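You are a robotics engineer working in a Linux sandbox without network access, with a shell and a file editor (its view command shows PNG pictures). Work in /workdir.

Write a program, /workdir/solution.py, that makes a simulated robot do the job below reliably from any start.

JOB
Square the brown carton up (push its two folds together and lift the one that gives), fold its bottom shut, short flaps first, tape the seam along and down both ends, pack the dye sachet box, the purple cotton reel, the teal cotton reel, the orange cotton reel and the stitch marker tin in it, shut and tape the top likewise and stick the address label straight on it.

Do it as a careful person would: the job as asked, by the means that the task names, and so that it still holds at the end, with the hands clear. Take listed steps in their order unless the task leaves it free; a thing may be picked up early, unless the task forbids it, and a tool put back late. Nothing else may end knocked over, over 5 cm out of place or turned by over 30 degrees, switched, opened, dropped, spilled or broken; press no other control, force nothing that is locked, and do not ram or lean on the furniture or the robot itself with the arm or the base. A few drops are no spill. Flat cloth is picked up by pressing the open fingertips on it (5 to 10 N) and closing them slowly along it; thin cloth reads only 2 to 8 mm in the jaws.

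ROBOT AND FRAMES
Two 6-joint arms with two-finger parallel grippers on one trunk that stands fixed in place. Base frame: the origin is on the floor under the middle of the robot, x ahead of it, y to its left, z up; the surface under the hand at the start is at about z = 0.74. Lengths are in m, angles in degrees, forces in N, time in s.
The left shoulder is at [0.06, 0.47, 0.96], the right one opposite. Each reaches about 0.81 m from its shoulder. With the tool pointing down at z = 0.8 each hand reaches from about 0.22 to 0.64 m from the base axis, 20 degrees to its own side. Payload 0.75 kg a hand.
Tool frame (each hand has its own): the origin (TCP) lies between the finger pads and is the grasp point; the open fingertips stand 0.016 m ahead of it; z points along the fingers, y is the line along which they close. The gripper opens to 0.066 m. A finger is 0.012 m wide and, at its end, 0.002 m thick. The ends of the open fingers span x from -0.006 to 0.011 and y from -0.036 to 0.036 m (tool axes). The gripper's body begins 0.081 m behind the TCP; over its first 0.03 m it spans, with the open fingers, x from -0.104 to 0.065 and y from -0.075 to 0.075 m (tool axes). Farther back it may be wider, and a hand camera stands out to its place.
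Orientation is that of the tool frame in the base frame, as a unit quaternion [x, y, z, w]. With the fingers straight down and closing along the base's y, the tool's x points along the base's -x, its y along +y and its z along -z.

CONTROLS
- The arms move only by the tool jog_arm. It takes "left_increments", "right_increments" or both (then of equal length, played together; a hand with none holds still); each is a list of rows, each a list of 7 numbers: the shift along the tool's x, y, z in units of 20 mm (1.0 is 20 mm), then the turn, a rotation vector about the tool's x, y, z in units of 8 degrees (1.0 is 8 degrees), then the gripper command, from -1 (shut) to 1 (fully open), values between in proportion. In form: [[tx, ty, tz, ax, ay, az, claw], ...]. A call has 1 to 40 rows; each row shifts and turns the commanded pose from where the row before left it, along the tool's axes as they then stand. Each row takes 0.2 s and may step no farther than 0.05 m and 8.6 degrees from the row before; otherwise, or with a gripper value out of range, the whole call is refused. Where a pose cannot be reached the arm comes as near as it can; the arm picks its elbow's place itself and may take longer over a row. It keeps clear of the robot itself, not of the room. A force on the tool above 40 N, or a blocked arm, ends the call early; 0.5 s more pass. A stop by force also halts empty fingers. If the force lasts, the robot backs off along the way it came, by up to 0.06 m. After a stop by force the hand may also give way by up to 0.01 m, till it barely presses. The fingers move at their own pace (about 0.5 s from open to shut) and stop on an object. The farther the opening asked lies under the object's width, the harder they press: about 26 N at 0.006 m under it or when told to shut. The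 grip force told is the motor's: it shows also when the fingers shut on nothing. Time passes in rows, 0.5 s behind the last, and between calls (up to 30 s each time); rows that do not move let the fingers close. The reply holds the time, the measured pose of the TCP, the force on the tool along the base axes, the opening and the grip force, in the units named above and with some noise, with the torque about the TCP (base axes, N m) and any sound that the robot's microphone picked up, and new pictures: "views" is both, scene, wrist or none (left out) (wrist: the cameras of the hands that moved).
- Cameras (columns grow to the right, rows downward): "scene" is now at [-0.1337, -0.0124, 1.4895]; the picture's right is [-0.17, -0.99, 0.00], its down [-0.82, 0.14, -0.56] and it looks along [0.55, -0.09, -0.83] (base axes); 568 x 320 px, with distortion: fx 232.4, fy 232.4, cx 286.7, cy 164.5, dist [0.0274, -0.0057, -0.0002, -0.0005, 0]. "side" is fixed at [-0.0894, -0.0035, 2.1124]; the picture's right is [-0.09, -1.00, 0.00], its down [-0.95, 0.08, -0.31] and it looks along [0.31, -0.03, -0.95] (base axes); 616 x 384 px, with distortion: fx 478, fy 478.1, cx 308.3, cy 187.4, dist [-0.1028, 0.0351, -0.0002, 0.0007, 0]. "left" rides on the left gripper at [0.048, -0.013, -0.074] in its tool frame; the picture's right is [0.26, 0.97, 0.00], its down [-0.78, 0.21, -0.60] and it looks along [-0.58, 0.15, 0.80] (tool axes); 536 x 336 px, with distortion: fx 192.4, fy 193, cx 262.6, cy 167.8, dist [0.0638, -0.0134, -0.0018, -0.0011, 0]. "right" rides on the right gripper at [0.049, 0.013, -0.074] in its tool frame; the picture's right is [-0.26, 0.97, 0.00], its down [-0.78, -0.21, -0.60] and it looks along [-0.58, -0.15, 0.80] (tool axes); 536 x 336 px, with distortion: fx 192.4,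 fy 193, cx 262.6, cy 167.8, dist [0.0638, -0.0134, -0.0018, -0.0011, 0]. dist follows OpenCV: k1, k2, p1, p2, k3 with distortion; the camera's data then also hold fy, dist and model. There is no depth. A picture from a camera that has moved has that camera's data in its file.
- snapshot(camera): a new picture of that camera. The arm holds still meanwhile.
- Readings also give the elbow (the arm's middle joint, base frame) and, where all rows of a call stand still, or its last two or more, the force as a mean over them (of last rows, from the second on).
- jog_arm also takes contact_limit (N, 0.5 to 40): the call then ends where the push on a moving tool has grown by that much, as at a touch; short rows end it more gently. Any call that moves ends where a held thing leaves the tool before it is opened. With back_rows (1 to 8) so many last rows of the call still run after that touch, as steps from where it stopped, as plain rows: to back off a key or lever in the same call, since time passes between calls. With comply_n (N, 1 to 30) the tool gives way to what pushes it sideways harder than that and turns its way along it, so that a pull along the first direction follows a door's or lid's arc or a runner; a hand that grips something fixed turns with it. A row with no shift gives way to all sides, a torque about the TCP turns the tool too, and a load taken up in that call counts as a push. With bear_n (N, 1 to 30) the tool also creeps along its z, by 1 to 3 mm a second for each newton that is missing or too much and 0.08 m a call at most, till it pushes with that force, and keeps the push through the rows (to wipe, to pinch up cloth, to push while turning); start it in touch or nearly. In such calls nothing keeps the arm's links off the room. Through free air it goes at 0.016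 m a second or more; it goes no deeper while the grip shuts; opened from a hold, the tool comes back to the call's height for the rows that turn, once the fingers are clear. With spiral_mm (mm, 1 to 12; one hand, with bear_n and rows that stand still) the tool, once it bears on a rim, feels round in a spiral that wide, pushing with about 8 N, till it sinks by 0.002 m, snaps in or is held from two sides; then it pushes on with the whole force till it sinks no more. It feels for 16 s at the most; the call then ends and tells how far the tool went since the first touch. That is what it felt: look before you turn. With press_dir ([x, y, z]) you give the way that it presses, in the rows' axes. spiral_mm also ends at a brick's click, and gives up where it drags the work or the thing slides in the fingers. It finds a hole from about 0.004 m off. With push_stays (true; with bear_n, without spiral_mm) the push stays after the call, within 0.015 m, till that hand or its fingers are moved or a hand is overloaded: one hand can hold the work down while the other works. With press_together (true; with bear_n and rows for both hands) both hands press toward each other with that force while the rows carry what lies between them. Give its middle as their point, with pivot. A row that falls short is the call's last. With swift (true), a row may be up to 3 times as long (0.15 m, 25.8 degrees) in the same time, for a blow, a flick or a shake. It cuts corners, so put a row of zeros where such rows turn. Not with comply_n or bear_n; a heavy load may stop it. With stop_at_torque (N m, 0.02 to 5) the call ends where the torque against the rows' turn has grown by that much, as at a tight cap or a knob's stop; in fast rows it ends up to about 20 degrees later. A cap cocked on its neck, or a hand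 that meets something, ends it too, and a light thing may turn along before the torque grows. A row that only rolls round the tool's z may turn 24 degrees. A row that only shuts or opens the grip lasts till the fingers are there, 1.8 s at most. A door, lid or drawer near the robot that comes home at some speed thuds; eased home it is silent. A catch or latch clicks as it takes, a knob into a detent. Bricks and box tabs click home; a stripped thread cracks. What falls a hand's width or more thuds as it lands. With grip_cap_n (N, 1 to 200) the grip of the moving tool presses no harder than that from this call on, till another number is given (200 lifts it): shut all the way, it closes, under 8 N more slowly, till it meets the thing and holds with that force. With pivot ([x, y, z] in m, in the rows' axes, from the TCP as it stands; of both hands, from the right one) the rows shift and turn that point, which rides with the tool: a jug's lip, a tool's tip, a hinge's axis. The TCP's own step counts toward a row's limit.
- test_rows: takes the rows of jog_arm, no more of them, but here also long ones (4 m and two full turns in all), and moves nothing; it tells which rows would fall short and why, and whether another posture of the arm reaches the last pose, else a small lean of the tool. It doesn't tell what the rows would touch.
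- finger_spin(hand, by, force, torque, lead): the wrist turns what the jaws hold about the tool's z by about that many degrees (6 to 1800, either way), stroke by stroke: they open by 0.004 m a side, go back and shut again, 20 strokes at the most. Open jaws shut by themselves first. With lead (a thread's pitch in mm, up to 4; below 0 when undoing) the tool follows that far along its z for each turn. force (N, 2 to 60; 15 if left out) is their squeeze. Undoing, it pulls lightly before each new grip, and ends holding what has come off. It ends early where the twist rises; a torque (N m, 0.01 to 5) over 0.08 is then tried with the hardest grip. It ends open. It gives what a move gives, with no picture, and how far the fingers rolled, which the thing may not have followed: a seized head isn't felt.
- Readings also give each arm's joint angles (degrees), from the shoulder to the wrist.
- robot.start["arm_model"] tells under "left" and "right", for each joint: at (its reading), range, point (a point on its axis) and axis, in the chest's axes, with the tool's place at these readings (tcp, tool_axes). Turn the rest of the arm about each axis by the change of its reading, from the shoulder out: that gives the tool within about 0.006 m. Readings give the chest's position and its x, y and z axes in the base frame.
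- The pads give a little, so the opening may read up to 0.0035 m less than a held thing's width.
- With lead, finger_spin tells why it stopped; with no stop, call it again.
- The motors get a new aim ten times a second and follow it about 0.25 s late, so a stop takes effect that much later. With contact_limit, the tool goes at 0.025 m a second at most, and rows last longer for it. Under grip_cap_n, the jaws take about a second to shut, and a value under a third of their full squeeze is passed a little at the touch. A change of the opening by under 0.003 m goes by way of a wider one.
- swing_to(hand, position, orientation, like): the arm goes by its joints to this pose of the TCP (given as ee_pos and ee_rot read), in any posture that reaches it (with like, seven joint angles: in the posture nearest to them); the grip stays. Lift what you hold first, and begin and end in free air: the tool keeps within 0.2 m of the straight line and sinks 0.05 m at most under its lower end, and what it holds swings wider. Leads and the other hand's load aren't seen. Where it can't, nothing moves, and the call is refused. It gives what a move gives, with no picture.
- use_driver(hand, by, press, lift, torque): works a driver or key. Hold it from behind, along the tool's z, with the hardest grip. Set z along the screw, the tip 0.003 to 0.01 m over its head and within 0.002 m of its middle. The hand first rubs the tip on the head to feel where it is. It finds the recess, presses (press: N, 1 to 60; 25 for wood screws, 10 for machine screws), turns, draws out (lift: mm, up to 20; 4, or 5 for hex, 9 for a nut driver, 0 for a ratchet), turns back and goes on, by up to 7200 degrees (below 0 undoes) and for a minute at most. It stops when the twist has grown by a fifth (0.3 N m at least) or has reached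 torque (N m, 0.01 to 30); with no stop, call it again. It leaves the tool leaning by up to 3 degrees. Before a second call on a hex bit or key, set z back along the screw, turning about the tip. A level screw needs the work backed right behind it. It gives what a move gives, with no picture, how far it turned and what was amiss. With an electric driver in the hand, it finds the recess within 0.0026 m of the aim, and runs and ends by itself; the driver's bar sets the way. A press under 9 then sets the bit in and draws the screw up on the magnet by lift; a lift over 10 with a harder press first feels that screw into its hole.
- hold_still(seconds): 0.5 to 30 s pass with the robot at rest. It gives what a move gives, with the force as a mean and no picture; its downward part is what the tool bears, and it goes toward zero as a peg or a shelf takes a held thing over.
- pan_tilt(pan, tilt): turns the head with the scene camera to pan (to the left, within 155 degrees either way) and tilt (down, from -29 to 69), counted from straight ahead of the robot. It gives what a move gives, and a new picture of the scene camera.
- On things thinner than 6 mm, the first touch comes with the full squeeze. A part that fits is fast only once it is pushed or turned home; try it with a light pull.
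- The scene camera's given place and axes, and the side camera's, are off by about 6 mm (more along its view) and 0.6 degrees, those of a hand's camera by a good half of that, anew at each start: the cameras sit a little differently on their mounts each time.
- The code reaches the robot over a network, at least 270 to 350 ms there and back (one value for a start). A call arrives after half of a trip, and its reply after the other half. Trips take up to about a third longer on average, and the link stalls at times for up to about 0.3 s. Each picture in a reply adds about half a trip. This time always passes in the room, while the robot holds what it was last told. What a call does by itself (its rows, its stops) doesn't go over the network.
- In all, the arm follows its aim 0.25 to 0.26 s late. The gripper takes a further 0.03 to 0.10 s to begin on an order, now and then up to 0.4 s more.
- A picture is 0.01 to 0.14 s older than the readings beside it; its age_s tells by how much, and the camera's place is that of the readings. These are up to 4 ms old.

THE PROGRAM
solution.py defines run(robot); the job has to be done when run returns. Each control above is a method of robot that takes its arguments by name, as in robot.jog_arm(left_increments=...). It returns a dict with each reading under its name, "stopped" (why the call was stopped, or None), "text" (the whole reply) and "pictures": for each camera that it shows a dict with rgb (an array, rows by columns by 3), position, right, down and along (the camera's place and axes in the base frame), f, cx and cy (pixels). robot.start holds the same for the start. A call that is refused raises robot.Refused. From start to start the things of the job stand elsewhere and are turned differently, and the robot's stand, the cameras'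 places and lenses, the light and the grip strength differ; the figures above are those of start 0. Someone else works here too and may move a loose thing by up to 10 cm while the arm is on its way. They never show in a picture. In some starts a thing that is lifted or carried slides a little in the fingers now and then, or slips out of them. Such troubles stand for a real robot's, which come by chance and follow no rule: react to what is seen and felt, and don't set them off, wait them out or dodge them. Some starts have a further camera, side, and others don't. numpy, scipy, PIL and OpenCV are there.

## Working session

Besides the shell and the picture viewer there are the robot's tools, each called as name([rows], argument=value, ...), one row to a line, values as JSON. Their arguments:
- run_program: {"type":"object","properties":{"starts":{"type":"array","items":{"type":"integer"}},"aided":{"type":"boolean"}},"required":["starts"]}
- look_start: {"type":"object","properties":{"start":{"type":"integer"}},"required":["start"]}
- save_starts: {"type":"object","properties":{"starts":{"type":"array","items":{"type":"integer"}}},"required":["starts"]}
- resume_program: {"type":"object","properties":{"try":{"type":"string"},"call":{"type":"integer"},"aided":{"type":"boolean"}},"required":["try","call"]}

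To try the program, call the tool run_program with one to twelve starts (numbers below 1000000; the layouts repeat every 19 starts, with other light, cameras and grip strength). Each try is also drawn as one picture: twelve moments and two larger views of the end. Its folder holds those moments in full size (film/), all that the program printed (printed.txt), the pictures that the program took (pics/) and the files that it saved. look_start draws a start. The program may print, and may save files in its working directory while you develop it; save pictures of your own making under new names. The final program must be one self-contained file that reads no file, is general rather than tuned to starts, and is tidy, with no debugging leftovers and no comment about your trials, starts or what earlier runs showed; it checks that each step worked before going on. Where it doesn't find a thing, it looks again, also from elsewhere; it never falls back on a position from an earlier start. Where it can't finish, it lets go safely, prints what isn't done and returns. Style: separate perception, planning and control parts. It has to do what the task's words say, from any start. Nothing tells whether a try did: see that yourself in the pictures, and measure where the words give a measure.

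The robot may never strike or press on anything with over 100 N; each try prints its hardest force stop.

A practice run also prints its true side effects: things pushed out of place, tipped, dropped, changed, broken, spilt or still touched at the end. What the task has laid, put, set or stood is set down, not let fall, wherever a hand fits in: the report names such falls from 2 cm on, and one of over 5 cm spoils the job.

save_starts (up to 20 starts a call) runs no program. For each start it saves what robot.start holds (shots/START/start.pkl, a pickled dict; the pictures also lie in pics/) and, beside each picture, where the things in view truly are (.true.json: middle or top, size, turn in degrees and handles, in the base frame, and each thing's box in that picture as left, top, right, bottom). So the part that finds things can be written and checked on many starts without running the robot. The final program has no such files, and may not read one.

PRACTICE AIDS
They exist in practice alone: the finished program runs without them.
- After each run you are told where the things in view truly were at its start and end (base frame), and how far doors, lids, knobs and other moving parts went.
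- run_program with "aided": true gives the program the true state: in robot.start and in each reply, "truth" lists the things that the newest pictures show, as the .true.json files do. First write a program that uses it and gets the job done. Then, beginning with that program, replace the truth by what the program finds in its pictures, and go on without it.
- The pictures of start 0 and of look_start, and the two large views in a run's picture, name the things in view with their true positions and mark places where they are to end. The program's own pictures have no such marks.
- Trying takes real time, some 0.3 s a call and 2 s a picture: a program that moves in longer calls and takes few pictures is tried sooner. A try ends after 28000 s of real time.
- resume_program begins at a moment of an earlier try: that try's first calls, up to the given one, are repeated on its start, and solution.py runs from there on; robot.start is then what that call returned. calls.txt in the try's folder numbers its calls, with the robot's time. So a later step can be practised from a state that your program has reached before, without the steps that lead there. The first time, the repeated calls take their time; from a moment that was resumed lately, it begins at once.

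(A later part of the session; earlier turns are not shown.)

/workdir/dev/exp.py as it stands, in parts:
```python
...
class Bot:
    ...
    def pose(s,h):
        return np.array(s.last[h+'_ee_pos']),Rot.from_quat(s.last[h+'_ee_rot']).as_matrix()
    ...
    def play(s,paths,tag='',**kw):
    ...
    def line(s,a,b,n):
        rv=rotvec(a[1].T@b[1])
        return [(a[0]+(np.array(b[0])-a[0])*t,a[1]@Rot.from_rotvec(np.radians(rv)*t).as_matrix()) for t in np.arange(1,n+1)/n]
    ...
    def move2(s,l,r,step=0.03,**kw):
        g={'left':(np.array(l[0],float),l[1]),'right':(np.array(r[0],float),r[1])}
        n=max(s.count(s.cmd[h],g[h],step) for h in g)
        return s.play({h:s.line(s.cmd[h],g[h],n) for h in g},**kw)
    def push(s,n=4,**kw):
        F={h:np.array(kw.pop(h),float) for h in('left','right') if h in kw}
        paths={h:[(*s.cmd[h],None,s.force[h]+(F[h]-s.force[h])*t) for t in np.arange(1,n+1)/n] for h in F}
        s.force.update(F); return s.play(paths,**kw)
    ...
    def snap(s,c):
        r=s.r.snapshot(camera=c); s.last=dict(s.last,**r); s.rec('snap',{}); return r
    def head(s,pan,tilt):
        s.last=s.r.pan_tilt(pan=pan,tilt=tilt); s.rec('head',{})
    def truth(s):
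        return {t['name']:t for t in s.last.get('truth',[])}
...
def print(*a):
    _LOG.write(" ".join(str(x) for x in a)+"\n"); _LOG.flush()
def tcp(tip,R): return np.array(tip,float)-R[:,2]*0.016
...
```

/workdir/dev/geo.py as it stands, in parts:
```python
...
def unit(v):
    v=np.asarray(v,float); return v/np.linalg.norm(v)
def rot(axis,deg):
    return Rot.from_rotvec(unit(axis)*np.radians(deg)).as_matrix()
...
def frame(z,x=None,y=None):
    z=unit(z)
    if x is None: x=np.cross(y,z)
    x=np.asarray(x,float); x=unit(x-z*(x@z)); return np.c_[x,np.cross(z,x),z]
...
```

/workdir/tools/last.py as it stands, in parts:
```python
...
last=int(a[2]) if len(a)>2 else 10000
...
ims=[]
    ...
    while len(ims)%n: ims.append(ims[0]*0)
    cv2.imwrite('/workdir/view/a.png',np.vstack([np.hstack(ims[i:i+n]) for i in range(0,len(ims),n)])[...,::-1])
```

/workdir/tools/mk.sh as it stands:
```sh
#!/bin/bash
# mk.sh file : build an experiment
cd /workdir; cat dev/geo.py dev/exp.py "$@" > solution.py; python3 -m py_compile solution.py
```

```bash
cd /workdir && cat > dev/e3.py <<'E'
def folds(b):
    T=b.truth(); i=T['brown carton inside']; a=np.radians(i['yaw'])
    u=np.array([np.cos(a),np.sin(a),0]); v=np.array([-u[1],u[0],0])
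    p=np.array(T['brown carton']['centre']) if 'brown carton' in T else np.array(i['top'])+0.045*v
    p[2]=0.74
    return p-0.11*u,p+0.26*u,u,v
def ang(b):
    T=b.truth()
    for n in('left','right'):
        if f'brown carton {n} wall' in T: return T[f'brown carton {n} wall']['now']
    return 180-T['brown carton back wall']['now'] if 'brown carton back wall' in T else -1
def show(b,tag):
    T=b.truth(); print('   ',tag,'ang',ang(b),[(n[13:],T[n]['centre'],T[n].get('tilt')) for n in('brown carton','brown carton left wall','brown carton back wall') if n in T])
def go(b):
    b.head(-10,55)
    for tl,tr,dz in ((14,14,0.005),(14,-5,0.002),(10,25,0.003)):
        b.snap('side'); A,C,u,v=folds(b)
        RL=rot(v,-tl*np.sign(np.cross(v,-Z)@u)*-1)@frame(-Z,-u); RR=rot(v,tr*np.sign(np.cross(v,-Z)@u)*-1)@frame(-Z,u)
        print(RL[:,2],RR[:,2])
        L=lambda d,z:(tcp(A-u*(d+0.006)+Z*z,RL),RL)
        R=lambda d,z:(tcp(C+u*(d+0.006)+Z*z,RR),RR)
        b.move2(L(0.015,0.06),R(0.015,0.06))
        b.move2(L(0.015,0.002),R(0.015,0.002),step=0.01)
        b.push(left=[0,0,-5],right=[0,0,-5])
        z0=b.pose('right')[0][2]+RR[2,2]*0.016-0.74; print('z0',z0)
        b.push(left=[0,0,-2],right=[0,0,0])
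        z=z0+dz
        for k in range(3):
            b.move2(L(0.008,0.002),R(0.008,z),step=0.004)
            z+=(z0+dz-(b.pose('right')[0][2]+RR[2,2]*0.016-0.74))*0.8
        b.move2(L(0,.002),R(0,z),step=0.004)
        b.push(left=u*12-2*Z,right=-u*12,views='both'); show(b,'push')
        b.move2(L(0,.002),R(0,z+0.025),step=0.005,views='both'); show(b,'lift')
        if ang(b)>4: break
        b.push(left=u*26-2*Z,right=-u*26,views='both'); show(b,'push2')
        if ang(b)>4: break
        b.push(left=u*10-2*Z,right=-u*10)
        b.move2(L(0,.002),R(0,z),step=0.005)
        b.push(left=[0,0,0],right=[0,0,0])
        b.move2(L(0.015,0.01),R(0.015,0.01))
        b.move2(L(0.015,0.12),R(0.015,0.12))
    b.snap('side'); show(b,'end')
E
tools/mk.sh dev/e3.py; python3 - <<'E'
exec(open('/workdir/dev/geo.py').read())
u=-Y; v=X
print(np.sign(np.cross(v,-Z)@u))
tl=14
print((rot(v,-tl*np.sign(np.cross(v,-Z)@u)*-1)@frame(-Z,-u))[:,2])
E
```

```text
-1.0
[ 0.     -0.2419 -0.9703]
```

run_program(starts=[15], aided=true)

```text
start 15: the program ran to its end; ended at 21 s after 13 calls; force stops 0; side effects: yarn carton is still touched; yarn carton right is still touched; yarn carton back is still touched; yarn carton left is still touched; picture: runs/009_start15/film.png
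truly, at the start (base frame, m): brown carton middle [0.442, -0.045, 0.742], turned -90.0 degrees; dye sachet box middle [0.449, 0.183, 0.755], turned 10.0 degrees; brown carton inside top [0.397, -0.045, 0.818], turned -90.0 degrees; purple cotton reel middle [0.362, 0.306, 0.761], turned -159.0 degrees; teal cotton reel middle [0.337, 0.23, 0.761], turned -80.0 degrees; orange cotton reel middle [0.479, 0.308, 0.761], turned -128.0 degrees; stitch marker tin middle [0.38, 0.399, 0.753], turned 77.0 degrees; address label middle [0.562, 0.23, 0.815], turned -90.0 degrees; brown carton left bottom flap middle [0.357, -0.01, 0.748], turned to 0.0 degrees (shut 90.0, open 0.0); brown carton front bottom flap middle [0.353, -0.045, 0.742], turned to 0.0 degrees (shut 90.0, open 0.0); brown carton left wall middle [0.442, -0.01, 0.748], turned to 2.0 degrees (shut 90.0, open 0.0); brown carton back bottom flap middle [0.353, -0.195, 0.751], turned to 0.0 degrees (shut 90.0, open 0.0); brown carton left top flap middle [0.527, -0.01, 0.748], turned to 0.0 degrees (shut 90.0, open 0.0); brown carton back wall middle [0.442, -0.195, 0.751], turned to 178.0 degrees (shut 90.0, open 0.0); brown carton front top flap middle [0.531, -0.045, 0.742], turned to 0.0 degrees (shut 90.0, open 0.0); brown carton back top flap middle [0.531, -0.195, 0.751], turned to 0.0 degrees (shut 90.0, open 0.0)
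truly, at the end (base frame, m): brown carton middle [0.437, -0.04, 0.747], turned -88.0 degrees; dye sachet box middle [0.449, 0.183, 0.755], turned 10.0 degrees; brown carton inside top [0.393, -0.038, 0.824], turned -88.0 degrees; purple cotton reel middle [0.362, 0.306, 0.761], turned -159.0 degrees; teal cotton reel middle [0.337, 0.23, 0.761], turned -80.0 degrees; orange cotton reel middle [0.479, 0.308, 0.761], turned -128.0 degrees; stitch marker tin middle [0.38, 0.399, 0.753], turned 77.0 degrees; address label middle [0.562, 0.23, 0.815], turned -90.0 degrees; brown carton left wall middle [0.436, -0.004, 0.755], turned to 4.8 degrees (shut 90.0, open 0.0); brown carton right wall middle [0.444, -0.225, 0.762], turned to 4.8 degrees (shut 90.0, open 0.0); brown carton left top flap middle [0.521, -0.001, 0.755], turned to 0.0 degrees (shut 90.0, open 0.0); brown carton right bottom flap middle [0.359, -0.227, 0.762], turned to -0.0 degrees (shut 90.0, open 0.0); brown carton back wall middle [0.443, -0.189, 0.77], turned to 175.2 degrees (shut 90.0, open 0.0); brown carton left bottom flap middle [0.351, -0.007, 0.755], turned to 0.0 degrees (shut 90.0, open 0.0); brown carton right top flap middle [0.529, -0.221, 0.762], turned to -0.0 degrees (shut 90.0, open 0.0); brown carton front top flap middle [0.526, -0.037, 0.747], turned to 0.0 degrees (shut 90.0, open 0.0)
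truly, parts that move: brown carton left bottom flap turns from 90 (shut) to 0 (open) degrees: 0 at the start, 0 to 0 on the way, 0 at the end; brown carton front bottom flap turns from 90 (shut) to 0 (open) degrees: 0 at the start, 0 to 0 on the way, 0 at the end; brown carton left wall turns from 90 (shut) to 0 (open) degrees: 2 at the start, 2 to 4.8 on the way, 4.8 at the end; brown carton back bottom flap turns from 90 (shut) to 0 (open) degrees: 0 at the start, 0 to 0 on the way, 0 at the end; brown carton left top flap turns from 90 (shut) to 0 (open) degrees: 0 at the start, 0 to 0 on the way, 0 at the end; brown carton back wall turns from 90 (shut) to 0 (open) degrees: 178 at the start, 175.2 to 178 on the way, 175.2 at the end; brown carton front top flap turns from 90 (shut) to 0 (open) degrees: 0 at the start, 0 to 0 on the way, 0 at the end; brown carton back top flap turns from 90 (shut) to 0 (open) degrees: 0 at the start, 0 to 0 on the way, 0 at the end
```

```bash
cd /workdir && python3 tools/last.py - 1 100 left,right | head -80
```

```text
/workdir/runs/009_start15
[ 0.     -0.2419 -0.9703] [-0.      0.2419 -0.9703]
3  t=5.6 l at [0.4418 0.0894 0.8137] e [-0.2 -0.5 -1.8] r [ 0.6 -0.3 -0.2] F [-6.9, 6.2, 1.7] o 0.0659 g 0.1
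3  t=5.6 r at [ 0.4396 -0.3287  0.8145] e [-2.4  1.2 -1. ] r [ 0.7  0.4 -0.2] F [-0.2, -0.7, 3.0] o 0.0659 g 0.0
4  t=7.6 l at [0.4405 0.0911 0.7578] e [-1.5  1.2  0.3] r [ 0.4 -0.1 -0.3] F [-3.0, 3.6, 10.1] o 0.0653 g 0.1
4  t=7.6 r at [ 0.4407 -0.3279  0.7592] e [-1.3  2.   1.7] r [ 1.   0.2 -0.3] F [-4.2, -3.4, 12.4] o 0.0651 g 0.0
5  t=9.4 l at [0.4407 0.0909 0.7576] e [-1.3  1.   0.1] r [ 0.4 -0.1 -0.2] F [-7.3, 6.7, 14.5] o 0.0653 g 0.0
5  t=9.4 r at [ 0.441  -0.3282  0.7589] e [-1.   1.7  1.4] r [ 1.1  0.  -0.2] F [-1.1, -0.2, 17.8] o 0.0648 g 0.0
z0 0.0033752683795841287
6  t=11.0 l at [0.4407 0.0909 0.7577] e [-1.3  1.   0.2] r [ 0.5 -0.  -0.2] F [-6.5, 6.5, 10.9] o 0.0653 g 0.1
6  t=11.0 r at [ 0.4409 -0.3282  0.759 ] e [-1.1  1.7  1.5] r [ 1.1  0.  -0.2] F [-8.7, -3.6, 15.4] o 0.0648 g 0.1
7  t=12.4 l at [0.4446 0.0881 0.7578] e [2.6 5.2 0.3] r [0.8 0.  0.8] F [-11.0, 10.7, 11.2] o 0.0651 g 0.0
7  t=12.4 r at [ 0.4393 -0.3192  0.7618] e [-2.7  3.7 -2.1] r [0.6 0.8 0. ] F [-2.2, -0.4, -4.5] o 0.0659 g 0.0
8  t=13.5 l at [0.4447 0.088  0.7578] e [2.7 5.1 0.3] r [0.8 0.  0.8] F [-9.0, 10.0, 11.1] o 0.0653 g 0.0
8  t=13.5 r at [ 0.4397 -0.3192  0.7621] e [-2.3  3.7 -3.5] r [ 0.5  0.7 -0. ] F [1.4, -0.3, -6.2] o 0.0659 g 0.1
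9  t=14.5 l at [0.4447 0.0879 0.7578] e [2.7 5.  0.3] r [ 0.8 -0.1  0.9] F [-9.9, 9.5, 9.9] o 0.0653 g 0.0
9  t=14.5 r at [ 0.4399 -0.3191  0.7633] e [-2.1  3.8 -3.7] r [ 0.5  0.7 -0. ] F [1.4, 0.5, -7.8] o 0.0659 g 0.1
10  t=15.9 l at [0.4495 0.0835 0.7576] e [7.5 8.6 0.1] r [ 0.8 -0.2  1.4] F [-10.5, 9.9, 9.2] o 0.0653 g 0.1
10  t=15.9 r at [ 0.4401 -0.3123  0.7649] e [-1.9  2.6 -2.6] r [ 0.5  0.6 -0.2] F [-1.8, -2.1, -3.8] o 0.0659 g 0.0
11  t=17.6 l at [0.4453 0.075  0.7576] e [3.3 0.1 0.1] r [ 0.6 -0.3  0.6] F [0.7, 10.7, 7.0] o 0.0659 g 0.1
11  t=17.6 r at [ 0.4392 -0.3065  0.7658] e [-2.8  8.4 -1.7] r [ 0.7  0.8 -0.9] F [-2.7, -9.0, -3.4] o 0.0659 g 0.1
    push ang 2.0 [('', [0.438, -0.039, 0.742], 0), ('left wall', [0.437, -0.004, 0.748], None), ('back wall', [0.443, -0.189, 0.751], None)]
12  t=20.1 l at [0.4439 0.074  0.7578] e [ 1.9 -0.9  0.3] r [ 0.6 -0.4  0.5] F [-1.1, 10.3, 6.5] o 0.0659 g 0.1
12  t=20.1 r at [ 0.4386 -0.306   0.7895] e [-3.4  8.9 -3. ] r [ 0.9  1.  -0.5] F [0.4, -9.2, -7.0] o 0.0659 g 0.0
    lift ang 4.8 [('', [0.437, -0.04, 0.746], 2), ('left wall', [0.436, -0.004, 0.755], None), ('back wall', [0.442, -0.189, 0.769], None)]
    end ang 4.8 [('', [0.437, -0.04, 0.747], 3), ('left wall', [0.436, -0.004, 0.755], None), ('back wall', [0.443, -0.189, 0.77], None)]
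```

```bash
cd /workdir && sed -n '1,/^def go/p' dev/e3.py | head -n -1 > dev/common.py && cat > dev/e4.py <<'E'
def go(b):
    b.head(-10,55)
    tl,tr,dz=14,14,0.008
    b.snap('side'); A,C,u,v=folds(b)
    RL=rot(v,-tl)@frame(-Z,-u); RR=rot(v,tr)@frame(-Z,u)
    L=lambda d,z:(tcp(A-u*(d+0.006)+Z*z,RL),RL)
    R=lambda d,z:(tcp(C+u*(d+0.006)+Z*z,RR),RR)
    b.move2(L(0.015,0.06),R(0.015,0.06))
    b.move2(L(0.015,0.002),R(0.015,0.012),step=0.01)
    b.move2(L(0,.002),R(0,0.012),step=0.004)
    b.push(left=u*12-2*Z,right=-u*12,views='scene'); show(b,'push')
    arc=lambda t:R(-0.15*(1-np.cos(np.radians(t))),0.007+0.15*np.sin(np.radians(t)))
    b.move2(L(0,.002),arc(10),step=0.005,views='scene'); show(b,'lift')
    for f in (16,20,24):
        b.push(left=u*f-2*Z,right=-u*f,views='scene'); show(b,f)
        if ang(b)>9: break
    for t,f in((20,14),(35,10),(50,8),(70,6),(90,5),(100,4)):
        d=unit(u*(0.22+0.15*np.cos(np.radians(t)))+Z*0.15*np.sin(np.radians(t)))
        F0={h:b.force[h].copy() for h in b.force}; b.force['left']=u*f-2*Z; b.force['right']=-d*f
        p=b.line(b.cmd['right'],arc(t),6)
        b.play({'left':[(*b.cmd['left'],None,F0['left']+(b.force['left']-F0['left'])*(i+1)/6) for i in range(6)],'right':[(*w,None,F0['right']+(b.force['right']-F0['right'])*(i+1)/6) for i,w in enumerate(p)]},views='scene'); show(b,t)
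    b.snap('side')
    b.force={h:np.zeros(3) for h in b.force}
    b.move2(L(0.03,0.02),(b.cmd['right'][0]+u*0.06+Z*0.03,RR),views='scene'); show(b,'free')
    b.move2(L(0.03,0.2),(b.cmd['right'][0]+u*0.06+Z*0.1,RR),views='scene'); show(b,'free')
    b.last=b.r.hold_still(seconds=10); b.snap('side'); show(b,'end')
E
tools/mk.sh dev/common.py dev/e4.py
```

```text
(no output)
```

run_program(starts=[15], aided=true)

```text
start 15: the program ran to its end; ended at 47 s after 21 calls; force stops 0; side effects: none; picture: runs/010_start15/film.png
truly, at the start (base frame, m): brown carton middle [0.442, -0.045, 0.742], turned -90.0 degrees; dye sachet box middle [0.449, 0.183, 0.755], turned 10.0 degrees; brown carton inside top [0.397, -0.045, 0.818], turned -90.0 degrees; purple cotton reel middle [0.362, 0.306, 0.761], turned -159.0 degrees; teal cotton reel middle [0.337, 0.23, 0.761], turned -80.0 degrees; orange cotton reel middle [0.479, 0.308, 0.761], turned -128.0 degrees; stitch marker tin middle [0.38, 0.399, 0.753], turned 77.0 degrees; address label middle [0.562, 0.23, 0.815], turned -90.0 degrees; brown carton left bottom flap middle [0.357, -0.01, 0.748], turned to 0.0 degrees (shut 90.0, open 0.0); brown carton front bottom flap middle [0.353, -0.045, 0.742], turned to 0.0 degrees (shut 90.0, open 0.0); brown carton left wall middle [0.442, -0.01, 0.748], turned to 2.0 degrees (shut 90.0, open 0.0); brown carton back bottom flap middle [0.353, -0.195, 0.751], turned to 0.0 degrees (shut 90.0, open 0.0); brown carton left top flap middle [0.527, -0.01, 0.748], turned to 0.0 degrees (shut 90.0, open 0.0); brown carton back wall middle [0.442, -0.195, 0.751], turned to 178.0 degrees (shut 90.0, open 0.0); brown carton front top flap middle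 [0.531, -0.045, 0.742], turned to 0.0 degrees (shut 90.0, open 0.0); brown carton back top flap middle [0.531, -0.195, 0.751], turned to 0.0 degrees (shut 90.0, open 0.0)
truly, at the end (base frame, m): brown carton middle [0.435, -0.086, 0.742], turned -91.0 degrees; dye sachet box middle [0.449, 0.183, 0.755], turned 10.0 degrees; brown carton inside top [0.39, -0.086, 0.818], turned -91.0 degrees; purple cotton reel middle [0.362, 0.306, 0.761], turned -159.0 degrees; teal cotton reel middle [0.337, 0.23, 0.761], turned -80.0 degrees; orange cotton reel middle [0.479, 0.308, 0.761], turned -128.0 degrees; stitch marker tin middle [0.38, 0.399, 0.753], turned 77.0 degrees; address label middle [0.562, 0.23, 0.815], turned -90.0 degrees; label feeder middle [0.588, 0.23, 0.777], turned -90.0 degrees; brown carton left wall middle [0.435, -0.051, 0.748], turned to 2.0 degrees (shut 90.0, open 0.0); brown carton left top flap middle [0.52, -0.053, 0.748], turned to 0.0 degrees (shut 90.0, open 0.0); brown carton left bottom flap middle [0.351, -0.05, 0.748], turned to 0.0 degrees (shut 90.0, open 0.0); brown carton back wall middle [0.433, -0.236, 0.751], turned to 178.0 degrees (shut 90.0, open 0.0); brown carton back top flap middle [0.522, -0.238, 0.751], turned to 0.0 degrees (shut 90.0, open 0.0); brown carton front top flap middle [0.524, -0.088, 0.742], turned to 0.1 degrees (shut 90.0, open 0.0); brown carton front bottom flap middle [0.346, -0.085, 0.742], turned to 0.0 degrees (shut 90.0, open 0.0)
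truly, parts that move: brown carton left bottom flap turns from 90 (shut) to 0 (open) degrees: 0 at the start, 0 to 0 on the way, 0 at the end; brown carton front bottom flap turns from 90 (shut) to 0 (open) degrees: 0 at the start, 0 to 0 on the way, 0 at the end; brown carton left wall turns from 90 (shut) to 0 (open) degrees: 2 at the start, 2 to 2 on the way, 2 at the end; brown carton back bottom flap turns from 90 (shut) to 0 (open) degrees: 0 at the start, 0 to 0 on the way, 0 at the end; brown carton left top flap turns from 90 (shut) to 0 (open) degrees: 0 at the start, 0 to 0 on the way, 0 at the end; brown carton back wall turns from 90 (shut) to 0 (open) degrees: 178 at the start, 178 to 178 on the way, 178 at the end; brown carton front top flap turns from 90 (shut) to 0 (open) degrees: 0 at the start, 0 to 0.1 on the way, 0.1 at the end; brown carton back top flap turns from 90 (shut) to 0 (open) degrees: 0 at the start, 0 to 0 on the way, 0 at the end
```

```bash
cd /workdir && python3 tools/last.py - 1 100 scene,side | head -80
```

```text
/workdir/runs/010_start15
3  t=5.6 l at [0.4418 0.0893 0.8135] e [-0.2 -0.6 -2. ] r [ 0.6 -0.3 -0.2] F [-6.9, 6.2, 1.7] o 0.0659 g 0.1
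3  t=5.6 r at [ 0.4392 -0.3294  0.8134] e [-2.8  0.5 -2.1] r [ 0.7  0.3 -0.3] F [-2.9, -1.3, 2.0] o 0.0659 g 0.0
4  t=7.6 l at [0.4406 0.091  0.7578] e [-1.4  1.1  0.3] r [ 0.5 -0.2 -0.3] F [-3.1, 3.7, 10.9] o 0.0653 g 0.1
4  t=7.6 r at [ 0.44   -0.3276  0.7659] e [-2.   2.3 -1.6] r [ 0.9  0.3 -0.2] F [0.1, -1.0, 3.5] o 0.0659 g 0.0
5  t=9.3 l at [0.4495 0.0831 0.7577] e [7.5 8.2 0.2] r [ 0.5 -0.   1. ] F [-9.3, 10.2, 7.0] o 0.0656 g 0.1
5  t=9.3 r at [ 0.4433 -0.3132  0.7668] e [ 1.3  1.7 -0.7] r [ 1.   0.1 -0.4] F [-7.5, -2.0, 3.3] o 0.0659 g 0.1
6  t=10.9 l at [0.443  0.0755 0.7577] e [1.  0.6 0.2] r [ 0.6 -0.4  0.5] F [-5.2, 14.3, 5.8] o 0.0659 g 0.1
6  t=10.9 r at [ 0.4425 -0.3065  0.7672] e [ 0.5  8.4 -0.3] r [ 0.9  0.1 -0.9] F [-1.1, -9.2, 2.1] o 0.0659 g 0.0
    push ang 2.0 [('', [0.437, -0.039, 0.742], 0), ('left wall', [0.436, -0.003, 0.748], None), ('back wall', [0.442, -0.188, 0.751], None)]
7  t=12.9 l at [0.4177 0.051  0.7584] e [-24.3 -23.9   0.9] r [ 0.1  0.  -3.2] F [-8.6, 6.8, 4.1] o 0.0659 g 0.0
7  t=12.9 r at [ 0.4313 -0.2838  0.7873] e [-10.7  28.8  -1.3] r [1.4 0.5 2.5] F [-0.2, 0.6, -6.4] o 0.0659 g 0.0
    lift ang 2.0 [('', [0.434, -0.065, 0.742], 0), ('left wall', [0.434, -0.03, 0.748], None), ('back wall', [0.435, -0.215, 0.751], None)]
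8  t=14.7 l at [0.4152 0.0442 0.7598] e [-26.8 -30.7   2.3] r [-0.6 -0.6 -3.7] F [-5.4, 6.6, 1.7] o 0.0659 g 0.1
8  t=14.7 r at [ 0.4289 -0.2772  0.7894] e [-13.1  35.4   0.8] r [1.6 0.4 3.5] F [1.8, -0.4, -5.9] o 0.0659 g 0.1
    16 ang 2.0 [('', [0.437, -0.071, 0.742], 0), ('left wall', [0.438, -0.036, 0.748], None), ('back wall', [0.433, -0.221, 0.751], None)]
9  t=16.5 l at [0.4069 0.0353 0.761 ] e [-35.1 -39.6   3.5] r [-0.7 -0.5 -4.7] F [-5.2, 7.7, 1.5] o 0.0659 g 0.1
9  t=16.5 r at [ 0.4262 -0.2682  0.7903] e [-15.8  44.4   1.7] r [1.8 0.1 4.3] F [5.5, 1.7, -5.5] o 0.0659 g 0.1
    20 ang 2.0 [('', [0.437, -0.081, 0.742], 0), ('left wall', [0.438, -0.046, 0.748], None), ('back wall', [0.433, -0.231, 0.751], None)]
10  t=18.3 l at [0.4002 0.028  0.7625] e [-41.8 -46.9   5. ] r [-1.5 -0.3 -5.2] F [-2.8, 4.0, 1.8] o 0.0659 g 0.1
10  t=18.3 r at [ 0.4227 -0.2609  0.7916] e [-19.3  51.7   3. ] r [1.9 0.2 5.2] F [5.3, 1.1, -5.4] o 0.0659 g 0.1
    24 ang 2.0 [('', [0.435, -0.086, 0.742], 0), ('left wall', [0.435, -0.051, 0.748], None), ('back wall', [0.433, -0.236, 0.751], None)]
11  t=20.5 l at [0.4175 0.0439 0.7616] e [-24.5 -31.    4.1] r [-0.8 -0.6 -3.7] F [-0.2, 0.4, 2.6] o 0.0659 g 0.0
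11  t=20.5 r at [ 0.4272 -0.2735  0.8115] e [-14.8  32.3  -2.3] r [1.5 0.8 3.2] F [0.7, 0.5, -7.2] o 0.0659 g 0.1
    20 ang 2.0 [('', [0.435, -0.086, 0.742], 0), ('left wall', [0.435, -0.051, 0.748], None), ('back wall', [0.433, -0.236, 0.751], None)]
12  t=22.7 l at [0.4257 0.0527 0.7593] e [-16.3 -22.2   1.8] r [-0.5 -0.5 -2.9] F [0.3, 0.8, 4.0] o 0.0659 g 0.1
12  t=22.7 r at [ 0.4307 -0.267   0.8457] e [-11.3  20.7  -2.9] r [1.  0.8 2.2] F [0.4, -0.3, -7.0] o 0.0659 g 0.1
    35 ang 2.0 [('', [0.435, -0.086, 0.742], 0), ('left wall', [0.435, -0.051, 0.748], None), ('back wall', [0.433, -0.236, 0.751], None)]
13  t=24.9 l at [0.4284 0.0572 0.758 ] e [-13.6 -17.7   0.5] r [-0.2 -0.4 -2.3] F [-5.4, 4.3, 2.3] o 0.0659 g 0.0
13  t=24.9 r at [ 0.4321 -0.246   0.8727] e [-9.9 15.3 -4.7] r [0.6 0.8 1.7] F [0.7, 1.3, -6.7] o 0.0659 g 0.0
    50 ang 2.0 [('', [0.435, -0.086, 0.742], 0), ('left wall', [0.435, -0.051, 0.748], None), ('back wall', [0.433, -0.236, 0.751], None)]
14  t=27.0 l at [0.4286 0.0577 0.7577] e [-13.4 -17.2   0.2] r [-0.1 -0.4 -2.5] F [-8.4, 6.6, 3.3] o 0.0659 g 0.1
14  t=27.0 r at [ 0.4342 -0.2064  0.9018] e [-7.8  9.8 -1.7] r [0.7 0.6 1.3] F [-7.5, -5.1, -0.4] o 0.0659 g 0.0
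    70 ang 2.0 [('', [0.435, -0.086, 0.742], 0), ('left wall', [0.435, -0.051, 0.748], None), ('back wall', [0.433, -0.236, 0.751], None)]
15  t=29.2 l at [0.429  0.0578 0.7576] e [-13.  -17.1   0.1] r [-0.1 -0.4 -2.5] F [-5.8, 2.4, 4.7] o 0.0656 g 0.1
15  t=29.2 r at [ 0.4338 -0.1567  0.91  ] e [-8.2  8.2 -2.5] r [0.4 0.6 1.1] F [-8.8, -5.6, -1.5] o 0.0659 g 0.1
    90 ang 2.0 [('', [0.435, -0.086, 0.742], 0), ('left wall', [0.435, -0.051, 0.748], None), ('back wall', [0.433, -0.236, 0.751], None)]
16  t=31.4 l at [0.429  0.0578 0.7576] e [-13.  -17.1   0.1] r [-0.1 -0.4 -2.5] F [0.1, -3.1, 5.4] o 0.0656 g 0.1
16  t=31.4 r at [ 0.4349 -0.1326  0.9081] e [-7.1  6.2 -2.1] r [0.3 0.5 1. ] F [-8.6, -6.9, -0.9] o 0.0659 g 0.1
    100 ang 2.0 [('', [0.435, -0.086, 0.742], 0), ('left wall', [0.435, -0.051, 0.748], None), ('back wall', [0.433, -0.236, 0.751], None)]
18  t=33.5 l at [0.4421 0.1104 0.7647] e [  0.1   5.5 -10.8] r [ 0.9  0.4 -0.1] F [9.9, -8.8, -5.5] o 0.0659 g 0.2
18  t=33.5 r at [ 0.4407 -0.1997  0.9343] e [-1.3 -0.9 -5.9] r [ 0.1  0.7 -0.2] F [10.6, 6.2, -1.6] o 0.0659 g 0.1
    free ang 2.0 [('', [0.435, -0.086, 0.742], 0), ('left wall', [0.435, -0.051, 0.748], None), ('back wall', [0.433, -0.236, 0.751], None)]
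19  t=35.7 l at [0.4446 0.1076 0.9471] e [ 2.6  2.7 -8.4] r [1.2 0.2 0.5] F [2.5, -2.2, -4.6] o 0.0659 g 0.1
19  t=35.7 r at [ 0.4411 -0.2601  1.0351] e [-0.9 -1.3 -5.1] r [ 0.5  0.6 -0. ] F [1.5, 1.1, -5.6] o 0.0659 g 0.1
    free ang 2.0 [('', [0.435, -0.086, 0.742], 0), ('left wall', [0.435, -0.051, 0.748], None), ('back wall', [0.433, -0.236, 0.751], None)]
    end ang 2.0 [('', [0.435, -0.086, 0.742], 0), ('left wall', [0.435, -0.051, 0.748], None), ('back wall', [0.433, -0.236, 0.751], None)]
```

View /workdir/view/a.png

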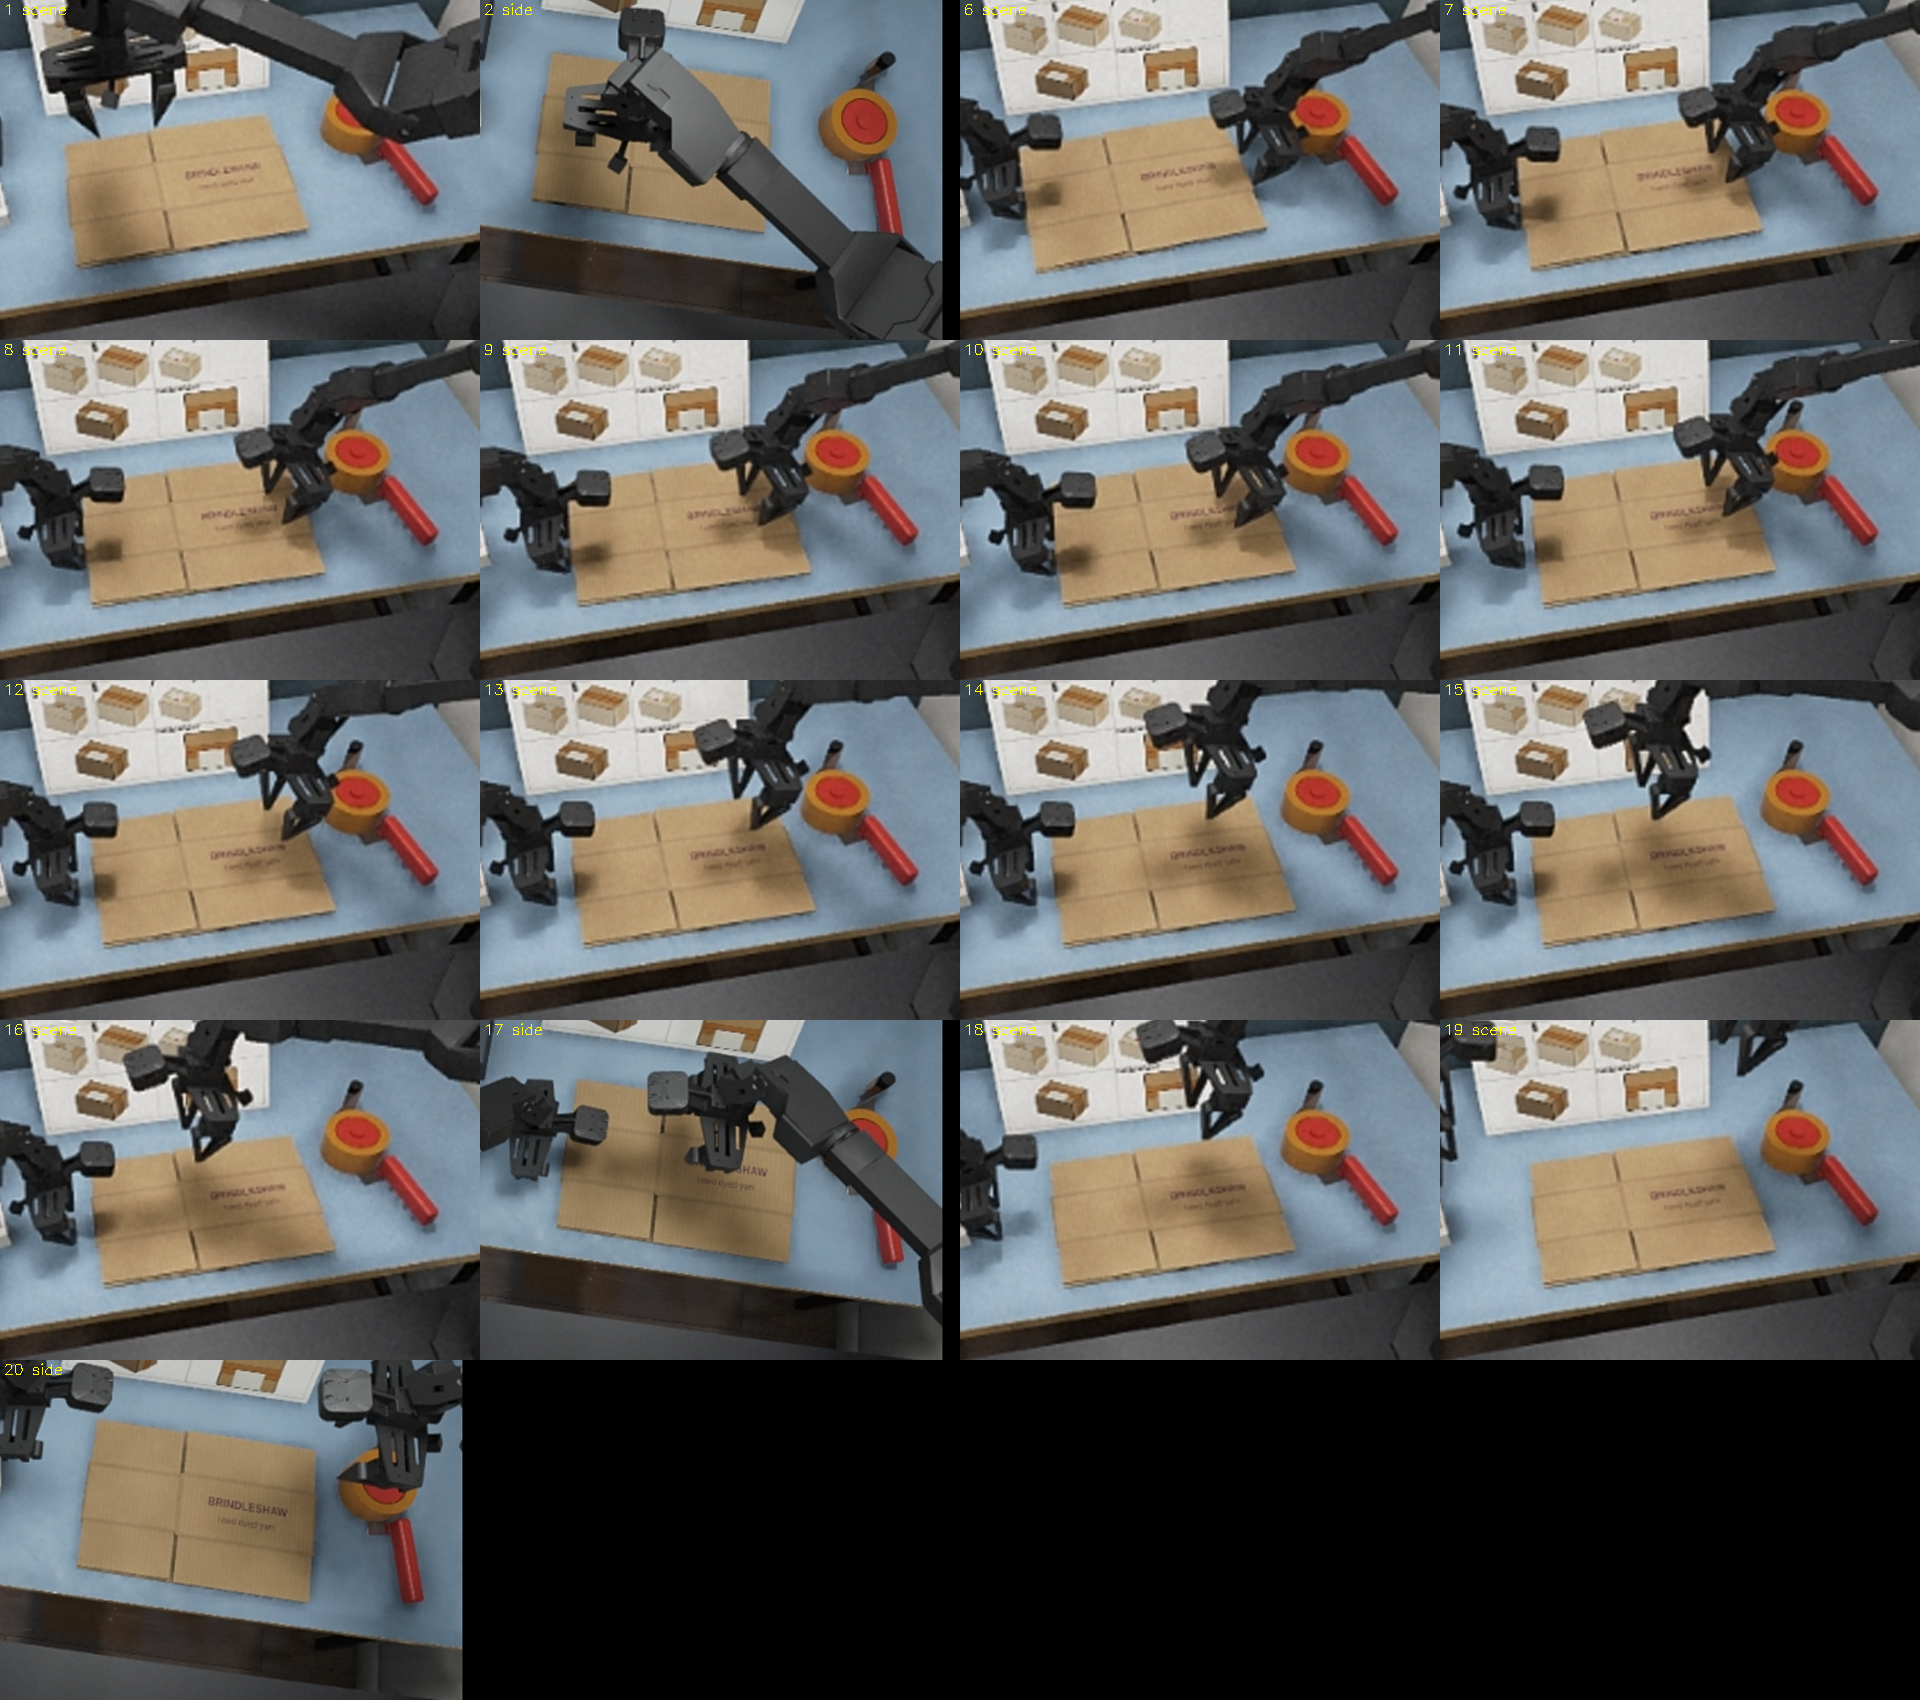

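```bash
cd /workdir && python3 - <<'E'
s=open('dev/e4.py').read()
s=s.replace("""    b.move2(L(0.015,0.002),R(0.015,0.012),step=0.01)
    b.move2(L(0,.002),R(0,0.012),step=0.004)
""","""    b.move2(L(0.015,0.002),R(0.015,0.002),step=0.01)
    z0=b.pose('right')[0][2]
    b.move2(L(0,.002),R(0,0.0095),step=0.004)
""")
s=s.replace("show(b,'lift')","show(b,'lift')\n    if b.pose('right')[0][1]-b.cmd['right'][0][1]>0.02 and ang(b)<4: return")
open('dev/e4.py','w').write(s)
s=open('tools/last.py').read()
s=s.replace("if ims:\n","if len(ims)>12: ims=[ims[i] for i in np.linspace(0,len(ims)-1,12).round().astype(int)]\nif ims:\n")
s=s.replace("np.vstack([np.hstack(ims[i:i+n]) for i in range(0,len(ims),n)])[...,::-1])","cv2.resize(np.vstack([np.hstack(ims[i:i+n]) for i in range(0,len(ims),n)]),None,fx=0.75 if n==4 else 1,fy=0.75 if n==4 else 1,interpolation=cv2.INTER_AREA)[...,::-1])")
open('tools/last.py','w').write(s)
E
tools/mk.sh dev/common.py dev/e4.py
```

```text
(no output)
```

run_program(starts=[15], aided=true)

```text
start 15: the program ran to its end; ended at 44 s after 19 calls; force stops 0; side effects: none; picture: runs/011_start15/film.png
truly, at the start (base frame, m): brown carton middle [0.442, -0.045, 0.742], turned -90.0 degrees; dye sachet box middle [0.449, 0.183, 0.755], turned 10.0 degrees; brown carton inside top [0.397, -0.045, 0.818], turned -90.0 degrees; purple cotton reel middle [0.362, 0.306, 0.761], turned -159.0 degrees; teal cotton reel middle [0.337, 0.23, 0.761], turned -80.0 degrees; orange cotton reel middle [0.479, 0.308, 0.761], turned -128.0 degrees; stitch marker tin middle [0.38, 0.399, 0.753], turned 77.0 degrees; address label middle [0.562, 0.23, 0.815], turned -90.0 degrees; brown carton left bottom flap middle [0.357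, -0.01, 0.748], turned to 0.0 degrees (shut 90.0, open 0.0); brown carton front bottom flap middle [0.353, -0.045, 0.742], turned to 0.0 degrees (shut 90.0, open 0.0); brown carton left wall middle [0.442, -0.01, 0.748], turned to 2.0 degrees (shut 90.0, open 0.0); brown carton back bottom flap middle [0.353, -0.195, 0.751], turned to 0.0 degrees (shut 90.0, open 0.0); brown carton left top flap middle [0.527, -0.01, 0.748], turned to 0.0 degrees (shut 90.0, open 0.0); brown carton back wall middle [0.442, -0.195, 0.751], turned to 178.0 degrees (shut 90.0, open 0.0); brown carton front top flap middle [0.531, -0.045, 0.742], turned to 0.0 degrees (shut 90.0, open 0.0); brown carton back top flap middle [0.531, -0.195, 0.751], turned to 0.0 degrees (shut 90.0, open 0.0)
truly, at the end (base frame, m): brown carton middle [0.452, -0.02, 0.742], turned -89.0 degrees; dye sachet box middle [0.449, 0.183, 0.755], turned 10.0 degrees; brown carton inside top [0.408, -0.02, 0.818], turned -89.0 degrees; purple cotton reel middle [0.362, 0.306, 0.761], turned -159.0 degrees; teal cotton reel middle [0.337, 0.23, 0.761], turned -80.0 degrees; orange cotton reel middle [0.479, 0.308, 0.761], turned -128.0 degrees; stitch marker tin middle [0.38, 0.399, 0.753], turned 77.0 degrees; address label middle [0.562, 0.23, 0.815], turned -90.0 degrees; brown carton left wall middle [0.452, 0.019, 0.768], turned to 17.4 degrees (shut 90.0, open 0.0); brown carton left bottom flap middle [0.367, 0.018, 0.768], turned to 0.0 degrees (shut 90.0, open 0.0); brown carton left top flap middle [0.537, 0.021, 0.768], turned to 0.0 degrees (shut 90.0, open 0.0); brown carton front bottom flap middle [0.364, -0.021, 0.742], turned to 0.2 degrees (shut 90.0, open 0.0); label feeder middle [0.588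, 0.23, 0.777], turned -90.0 degrees; brown carton front top flap middle [0.541, -0.018, 0.742], turned to 0.1 degrees (shut 90.0, open 0.0); red tape gun middle [0.471, -0.456, 0.769], turned 10.0 degrees; brown carton back wall middle [0.455, -0.163, 0.791], turned to 162.6 degrees (shut 90.0, open 0.0)
truly, parts that move: brown carton left bottom flap turns from 90 (shut) to 0 (open) degrees: 0 at the start, 0 to 0 on the way, 0 at the end; brown carton front bottom flap turns from 90 (shut) to 0 (open) degrees: 0 at the start, 0 to 0.2 on the way, 0.2 at the end; brown carton left wall turns from 90 (shut) to 0 (open) degrees: 2 at the start, 2 to 58.3 on the way, 17.4 at the end; brown carton back bottom flap turns from 90 (shut) to 0 (open) degrees: 0 at the start, 0 to 0 on the way, 0 at the end; brown carton left top flap turns from 90 (shut) to 0 (open) degrees: 0 at the start, 0 to 0 on the way, 0 at the end; brown carton back wall turns from 90 (shut) to 0 (open) degrees: 178 at the start, 121.7 to 178 on the way, 162.6 at the end; brown carton front top flap turns from 90 (shut) to 0 (open) degrees: 0 at the start, 0 to 0.2 on the way, 0.1 at the end; brown carton back top flap turns from 90 (shut) to 0 (open) degrees: 0 at the start, 0 to 0 on the way, 0 at the end
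```

```bash
cd /workdir && python3 tools/last.py - 4 100 scene,side | cut -c1-150 | head -80
```

```text
/workdir/runs/011_start15
4  t=7.6 l at [0.4408 0.0909 0.7577] e [-1.2  1.   0.2] r [ 0.5 -0.4 -0.3] F [-0.5, 1.3, 9.7] o 0.0653 g 0.1
4  t=7.6 r at [ 0.4412 -0.3278  0.7592] e [-0.8  2.1  1.7] r [ 1.   0.2 -0.5] F [-2.8, -2.7, 12.1] o 0.0651 g 0.0
5  t=9.5 l at [0.4496 0.0825 0.7578] e [7.6 7.6 0.3] r [ 0.8 -0.1  1.1] F [-7.6, 8.1, 4.4] o 0.0659 g 0.1
5  t=9.5 r at [ 0.4408 -0.3127  0.763 ] e [-1.2  2.2 -2. ] r [0.8 0.3 0.2] F [1.7, 0.4, -4.6] o 0.0659 g 0.1
6  t=11.1 l at [0.4436 0.0745 0.7577] e [ 1.6 -0.4  0.2] r [ 0.6 -0.4  0.4] F [1.3, 8.9, 6.1] o 0.0659 g 0.1
6  t=11.1 r at [ 0.4406 -0.3075  0.7644] e [-1.4  7.4 -0.6] r [ 0.7  0.7 -1. ] F [-1.3, -9.4, -4.5] o 0.0659 g 0.0
    push ang 2.0 [('', [0.439, -0.039, 0.742], 0), ('left wall', [0.438, -0.004, 0.748], None), ('back wall', [0.443, -0.189, 0.751], None)]
7  t=13.1 l at [0.4426 0.0732 0.7578] e [ 0.6 -1.7  0.3] r [ 0.5 -0.3  0.4] F [0.3, 8.0, 5.7] o 0.0659 g 0.0
7  t=13.1 r at [ 0.4408 -0.3064  0.7862] e [-1.2  6.2 -2.4] r [ 0.9  0.6 -1.2] F [2.8, -8.3, -7.2] o 0.0659 g 0.1
    lift ang 3.0 [('', [0.438, -0.04, 0.747], 3), ('left wall', [0.437, -0.005, 0.753], None), ('back wall', [0.443, -0.189, 0.766], None)]
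8  t=14.9 l at [0.4422 0.0728 0.7576] e [ 0.2 -2.1  0.1] r [ 0.5 -0.3  0.4] F [4.3, 9.7, 7.4] o 0.0659 g 0.1
8  t=14.9 r at [ 0.4395 -0.3053  0.7874] e [-2.5  7.3 -1.2] r [ 0.9  0.9 -1.5] F [1.8, -10.8, -5.2] o 0.0659 g 0.2
    16 ang 10.3 [('', [0.437, -0.041, 0.742], 0), ('left wall', [0.436, -0.004, 0.759], None), ('back wall', [0.441, -0.189, 0.772], None)]
9  t=17.1 l at [0.4421 0.0729 0.7578] e [ 0.1 -2.   0.3] r [ 0.6 -0.2  0.4] F [-10.1, 19.5, 4.8] o 0.0659 g 0.0
9  t=17.1 r at [ 0.4385 -0.301   0.8103] e [-3.5  4.8 -3.5] r [ 0.6  0.9 -1.8] F [0.5, -11.1, -6.4] o 0.0659 g 0.1
    20 ang 14.4 [('', [0.437, -0.041, 0.745], 2), ('left wall', [0.436, -0.003, 0.767], None), ('back wall', [0.441, -0.185, 0.791], None)]
10  t=19.3 l at [0.4426 0.0728 0.7576] e [ 0.6 -2.1  0.1] r [ 0.6 -0.2  0.4] F [3.6, 4.5, 9.6] o 0.0653 g 0.1
10  t=19.3 r at [ 0.4385 -0.282   0.8459] e [-3.5  5.7 -2.7] r [ 0.6  0.8 -0.4] F [0.8, -6.4, -5.3] o 0.0659 g 0.1
    35 ang 34.7 [('', [0.438, -0.042, 0.742], 0), ('left wall', [0.436, 0.007, 0.788], None), ('back wall', [0.441, -0.166, 0.831], None)]
11  t=21.5 l at [0.4424 0.0728 0.7577] e [ 0.4 -2.1  0.2] r [ 0.6 -0.2  0.6] F [-0.8, 7.5, 6.3] o 0.0656 g 0.0
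11  t=21.5 r at [ 0.438  -0.2562  0.8749] e [-4.   5.1 -2.5] r [ 0.6  0.7 -0.5] F [0.5, -3.1, -4.2] o 0.0659 g 0.1
    50 ang 49.6 [('', [0.438, -0.043, 0.742], 0), ('left wall', [0.436, 0.02, 0.803], None), ('back wall', [0.441, -0.14, 0.86], None)]
12  t=23.7 l at [0.4427 0.073  0.7577] e [ 0.7 -1.9  0.2] r [ 0.4 -0.1  0.3] F [0.0, 5.9, 9.1] o 0.0651 g 0.1
12  t=23.7 r at [ 0.4465 -0.2312  0.9002] e [  4.5 -15.   -3.3] r [-0.2  0.7 -1.6] F [-8.5, -14.6, 0.6] o 0.0659 g 0.1
    70 ang 58.3 [('', [0.438, -0.043, 0.747], 2), ('left wall', [0.436, 0.031, 0.811], None), ('back wall', [0.44, -0.117, 0.881], None)]
13  t=25.9 l at [0.4573 0.0877 0.7576] e [15.3 12.8  0.1] r [ 0.5 -0.8  0. ] F [-6.0, 16.9, 7.9] o 0.0659 g 0.1
13  t=25.9 r at [ 0.4664 -0.2137  0.9057] e [ 24.4 -48.8  -6.8] r [-1.9  0.1 -2.6] F [-9.3, -26.4, 2.0] o 0.0659 g 0.1
    90 ang 56.9 [('', [0.45, -0.028, 0.749], 4), ('left wall', [0.449, 0.046, 0.81], None), ('back wall', [0.451, -0.101, 0.884], None)]
14  t=27.9 l at [0.4647 0.0962 0.7578] e [22.7 21.3  0.3] r [ 0.5 -0.9  0.4] F [-3.0, 1.9, 0.2] o 0.0659 g 0.1
14  t=27.9 r at [ 0.4744 -0.2082  0.9023] e [ 32.4 -69.4  -7.9] r [-3.  -0.3 -2.6] F [8.1, 3.0, 1.2] o 0.0659 g 0.0
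  STOP stopped in row 5 (right hand): the arm was blocked (hand on something outside); the commanded pose is now the measured one
    100 ang 57.0 [('', [0.458, -0.021, 0.747], 3), ('left wall', [0.457, 0.053, 0.81], None), ('back wall', [0.459, -0.095, 0.881], None)]
16  t=30.0 l at [0.4394 0.1049 0.7686] e [-2.6  0.  -6.9] r [0.4 0.5 0.1] F [10.3, -8.3, -5.1] o 0.0659 g 0.1
16  t=30.0 r at [ 0.4717 -0.2672  0.9292] e [-2.7  1.  -3.1] r [ 0.1  0.2 -0.2] F [10.3, 5.4, -2.1] o 0.0659 g 0.1
    free ang 17.4 [('', [0.452, -0.02, 0.742], 0), ('left wall', [0.452, 0.019, 0.768], None), ('back wall', [0.455, -0.163, 0.791], None)]
17  t=32.2 l at [0.4393 0.1034 0.9526] e [-2.7 -1.5 -2.9] r [ 0.4  0.2 -0. ] F [2.0, -2.0, -5.4] o 0.0659 g 0.0
17  t=32.2 r at [ 0.4724 -0.3284  1.0301] e [-2.  -0.2 -2.2] r [ 0.5  0.3 -0.2] F [1.6, 1.6, -4.7] o 0.0659 g 0.1
    free ang 17.4 [('', [0.452, -0.02, 0.742], 0), ('left wall', [0.452, 0.019, 0.768], None), ('back wall', [0.455, -0.163, 0.791], None)]
    end ang 17.4 [('', [0.452, -0.02, 0.742], 0), ('left wall', [0.452, 0.019, 0.768], None), ('back wall', [0.455, -0.163, 0.791], None)]
```

```bash
cd /workdir && python3 tools/last.py - 10 14 scene,side >/dev/null
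```

```text
(no output)
```

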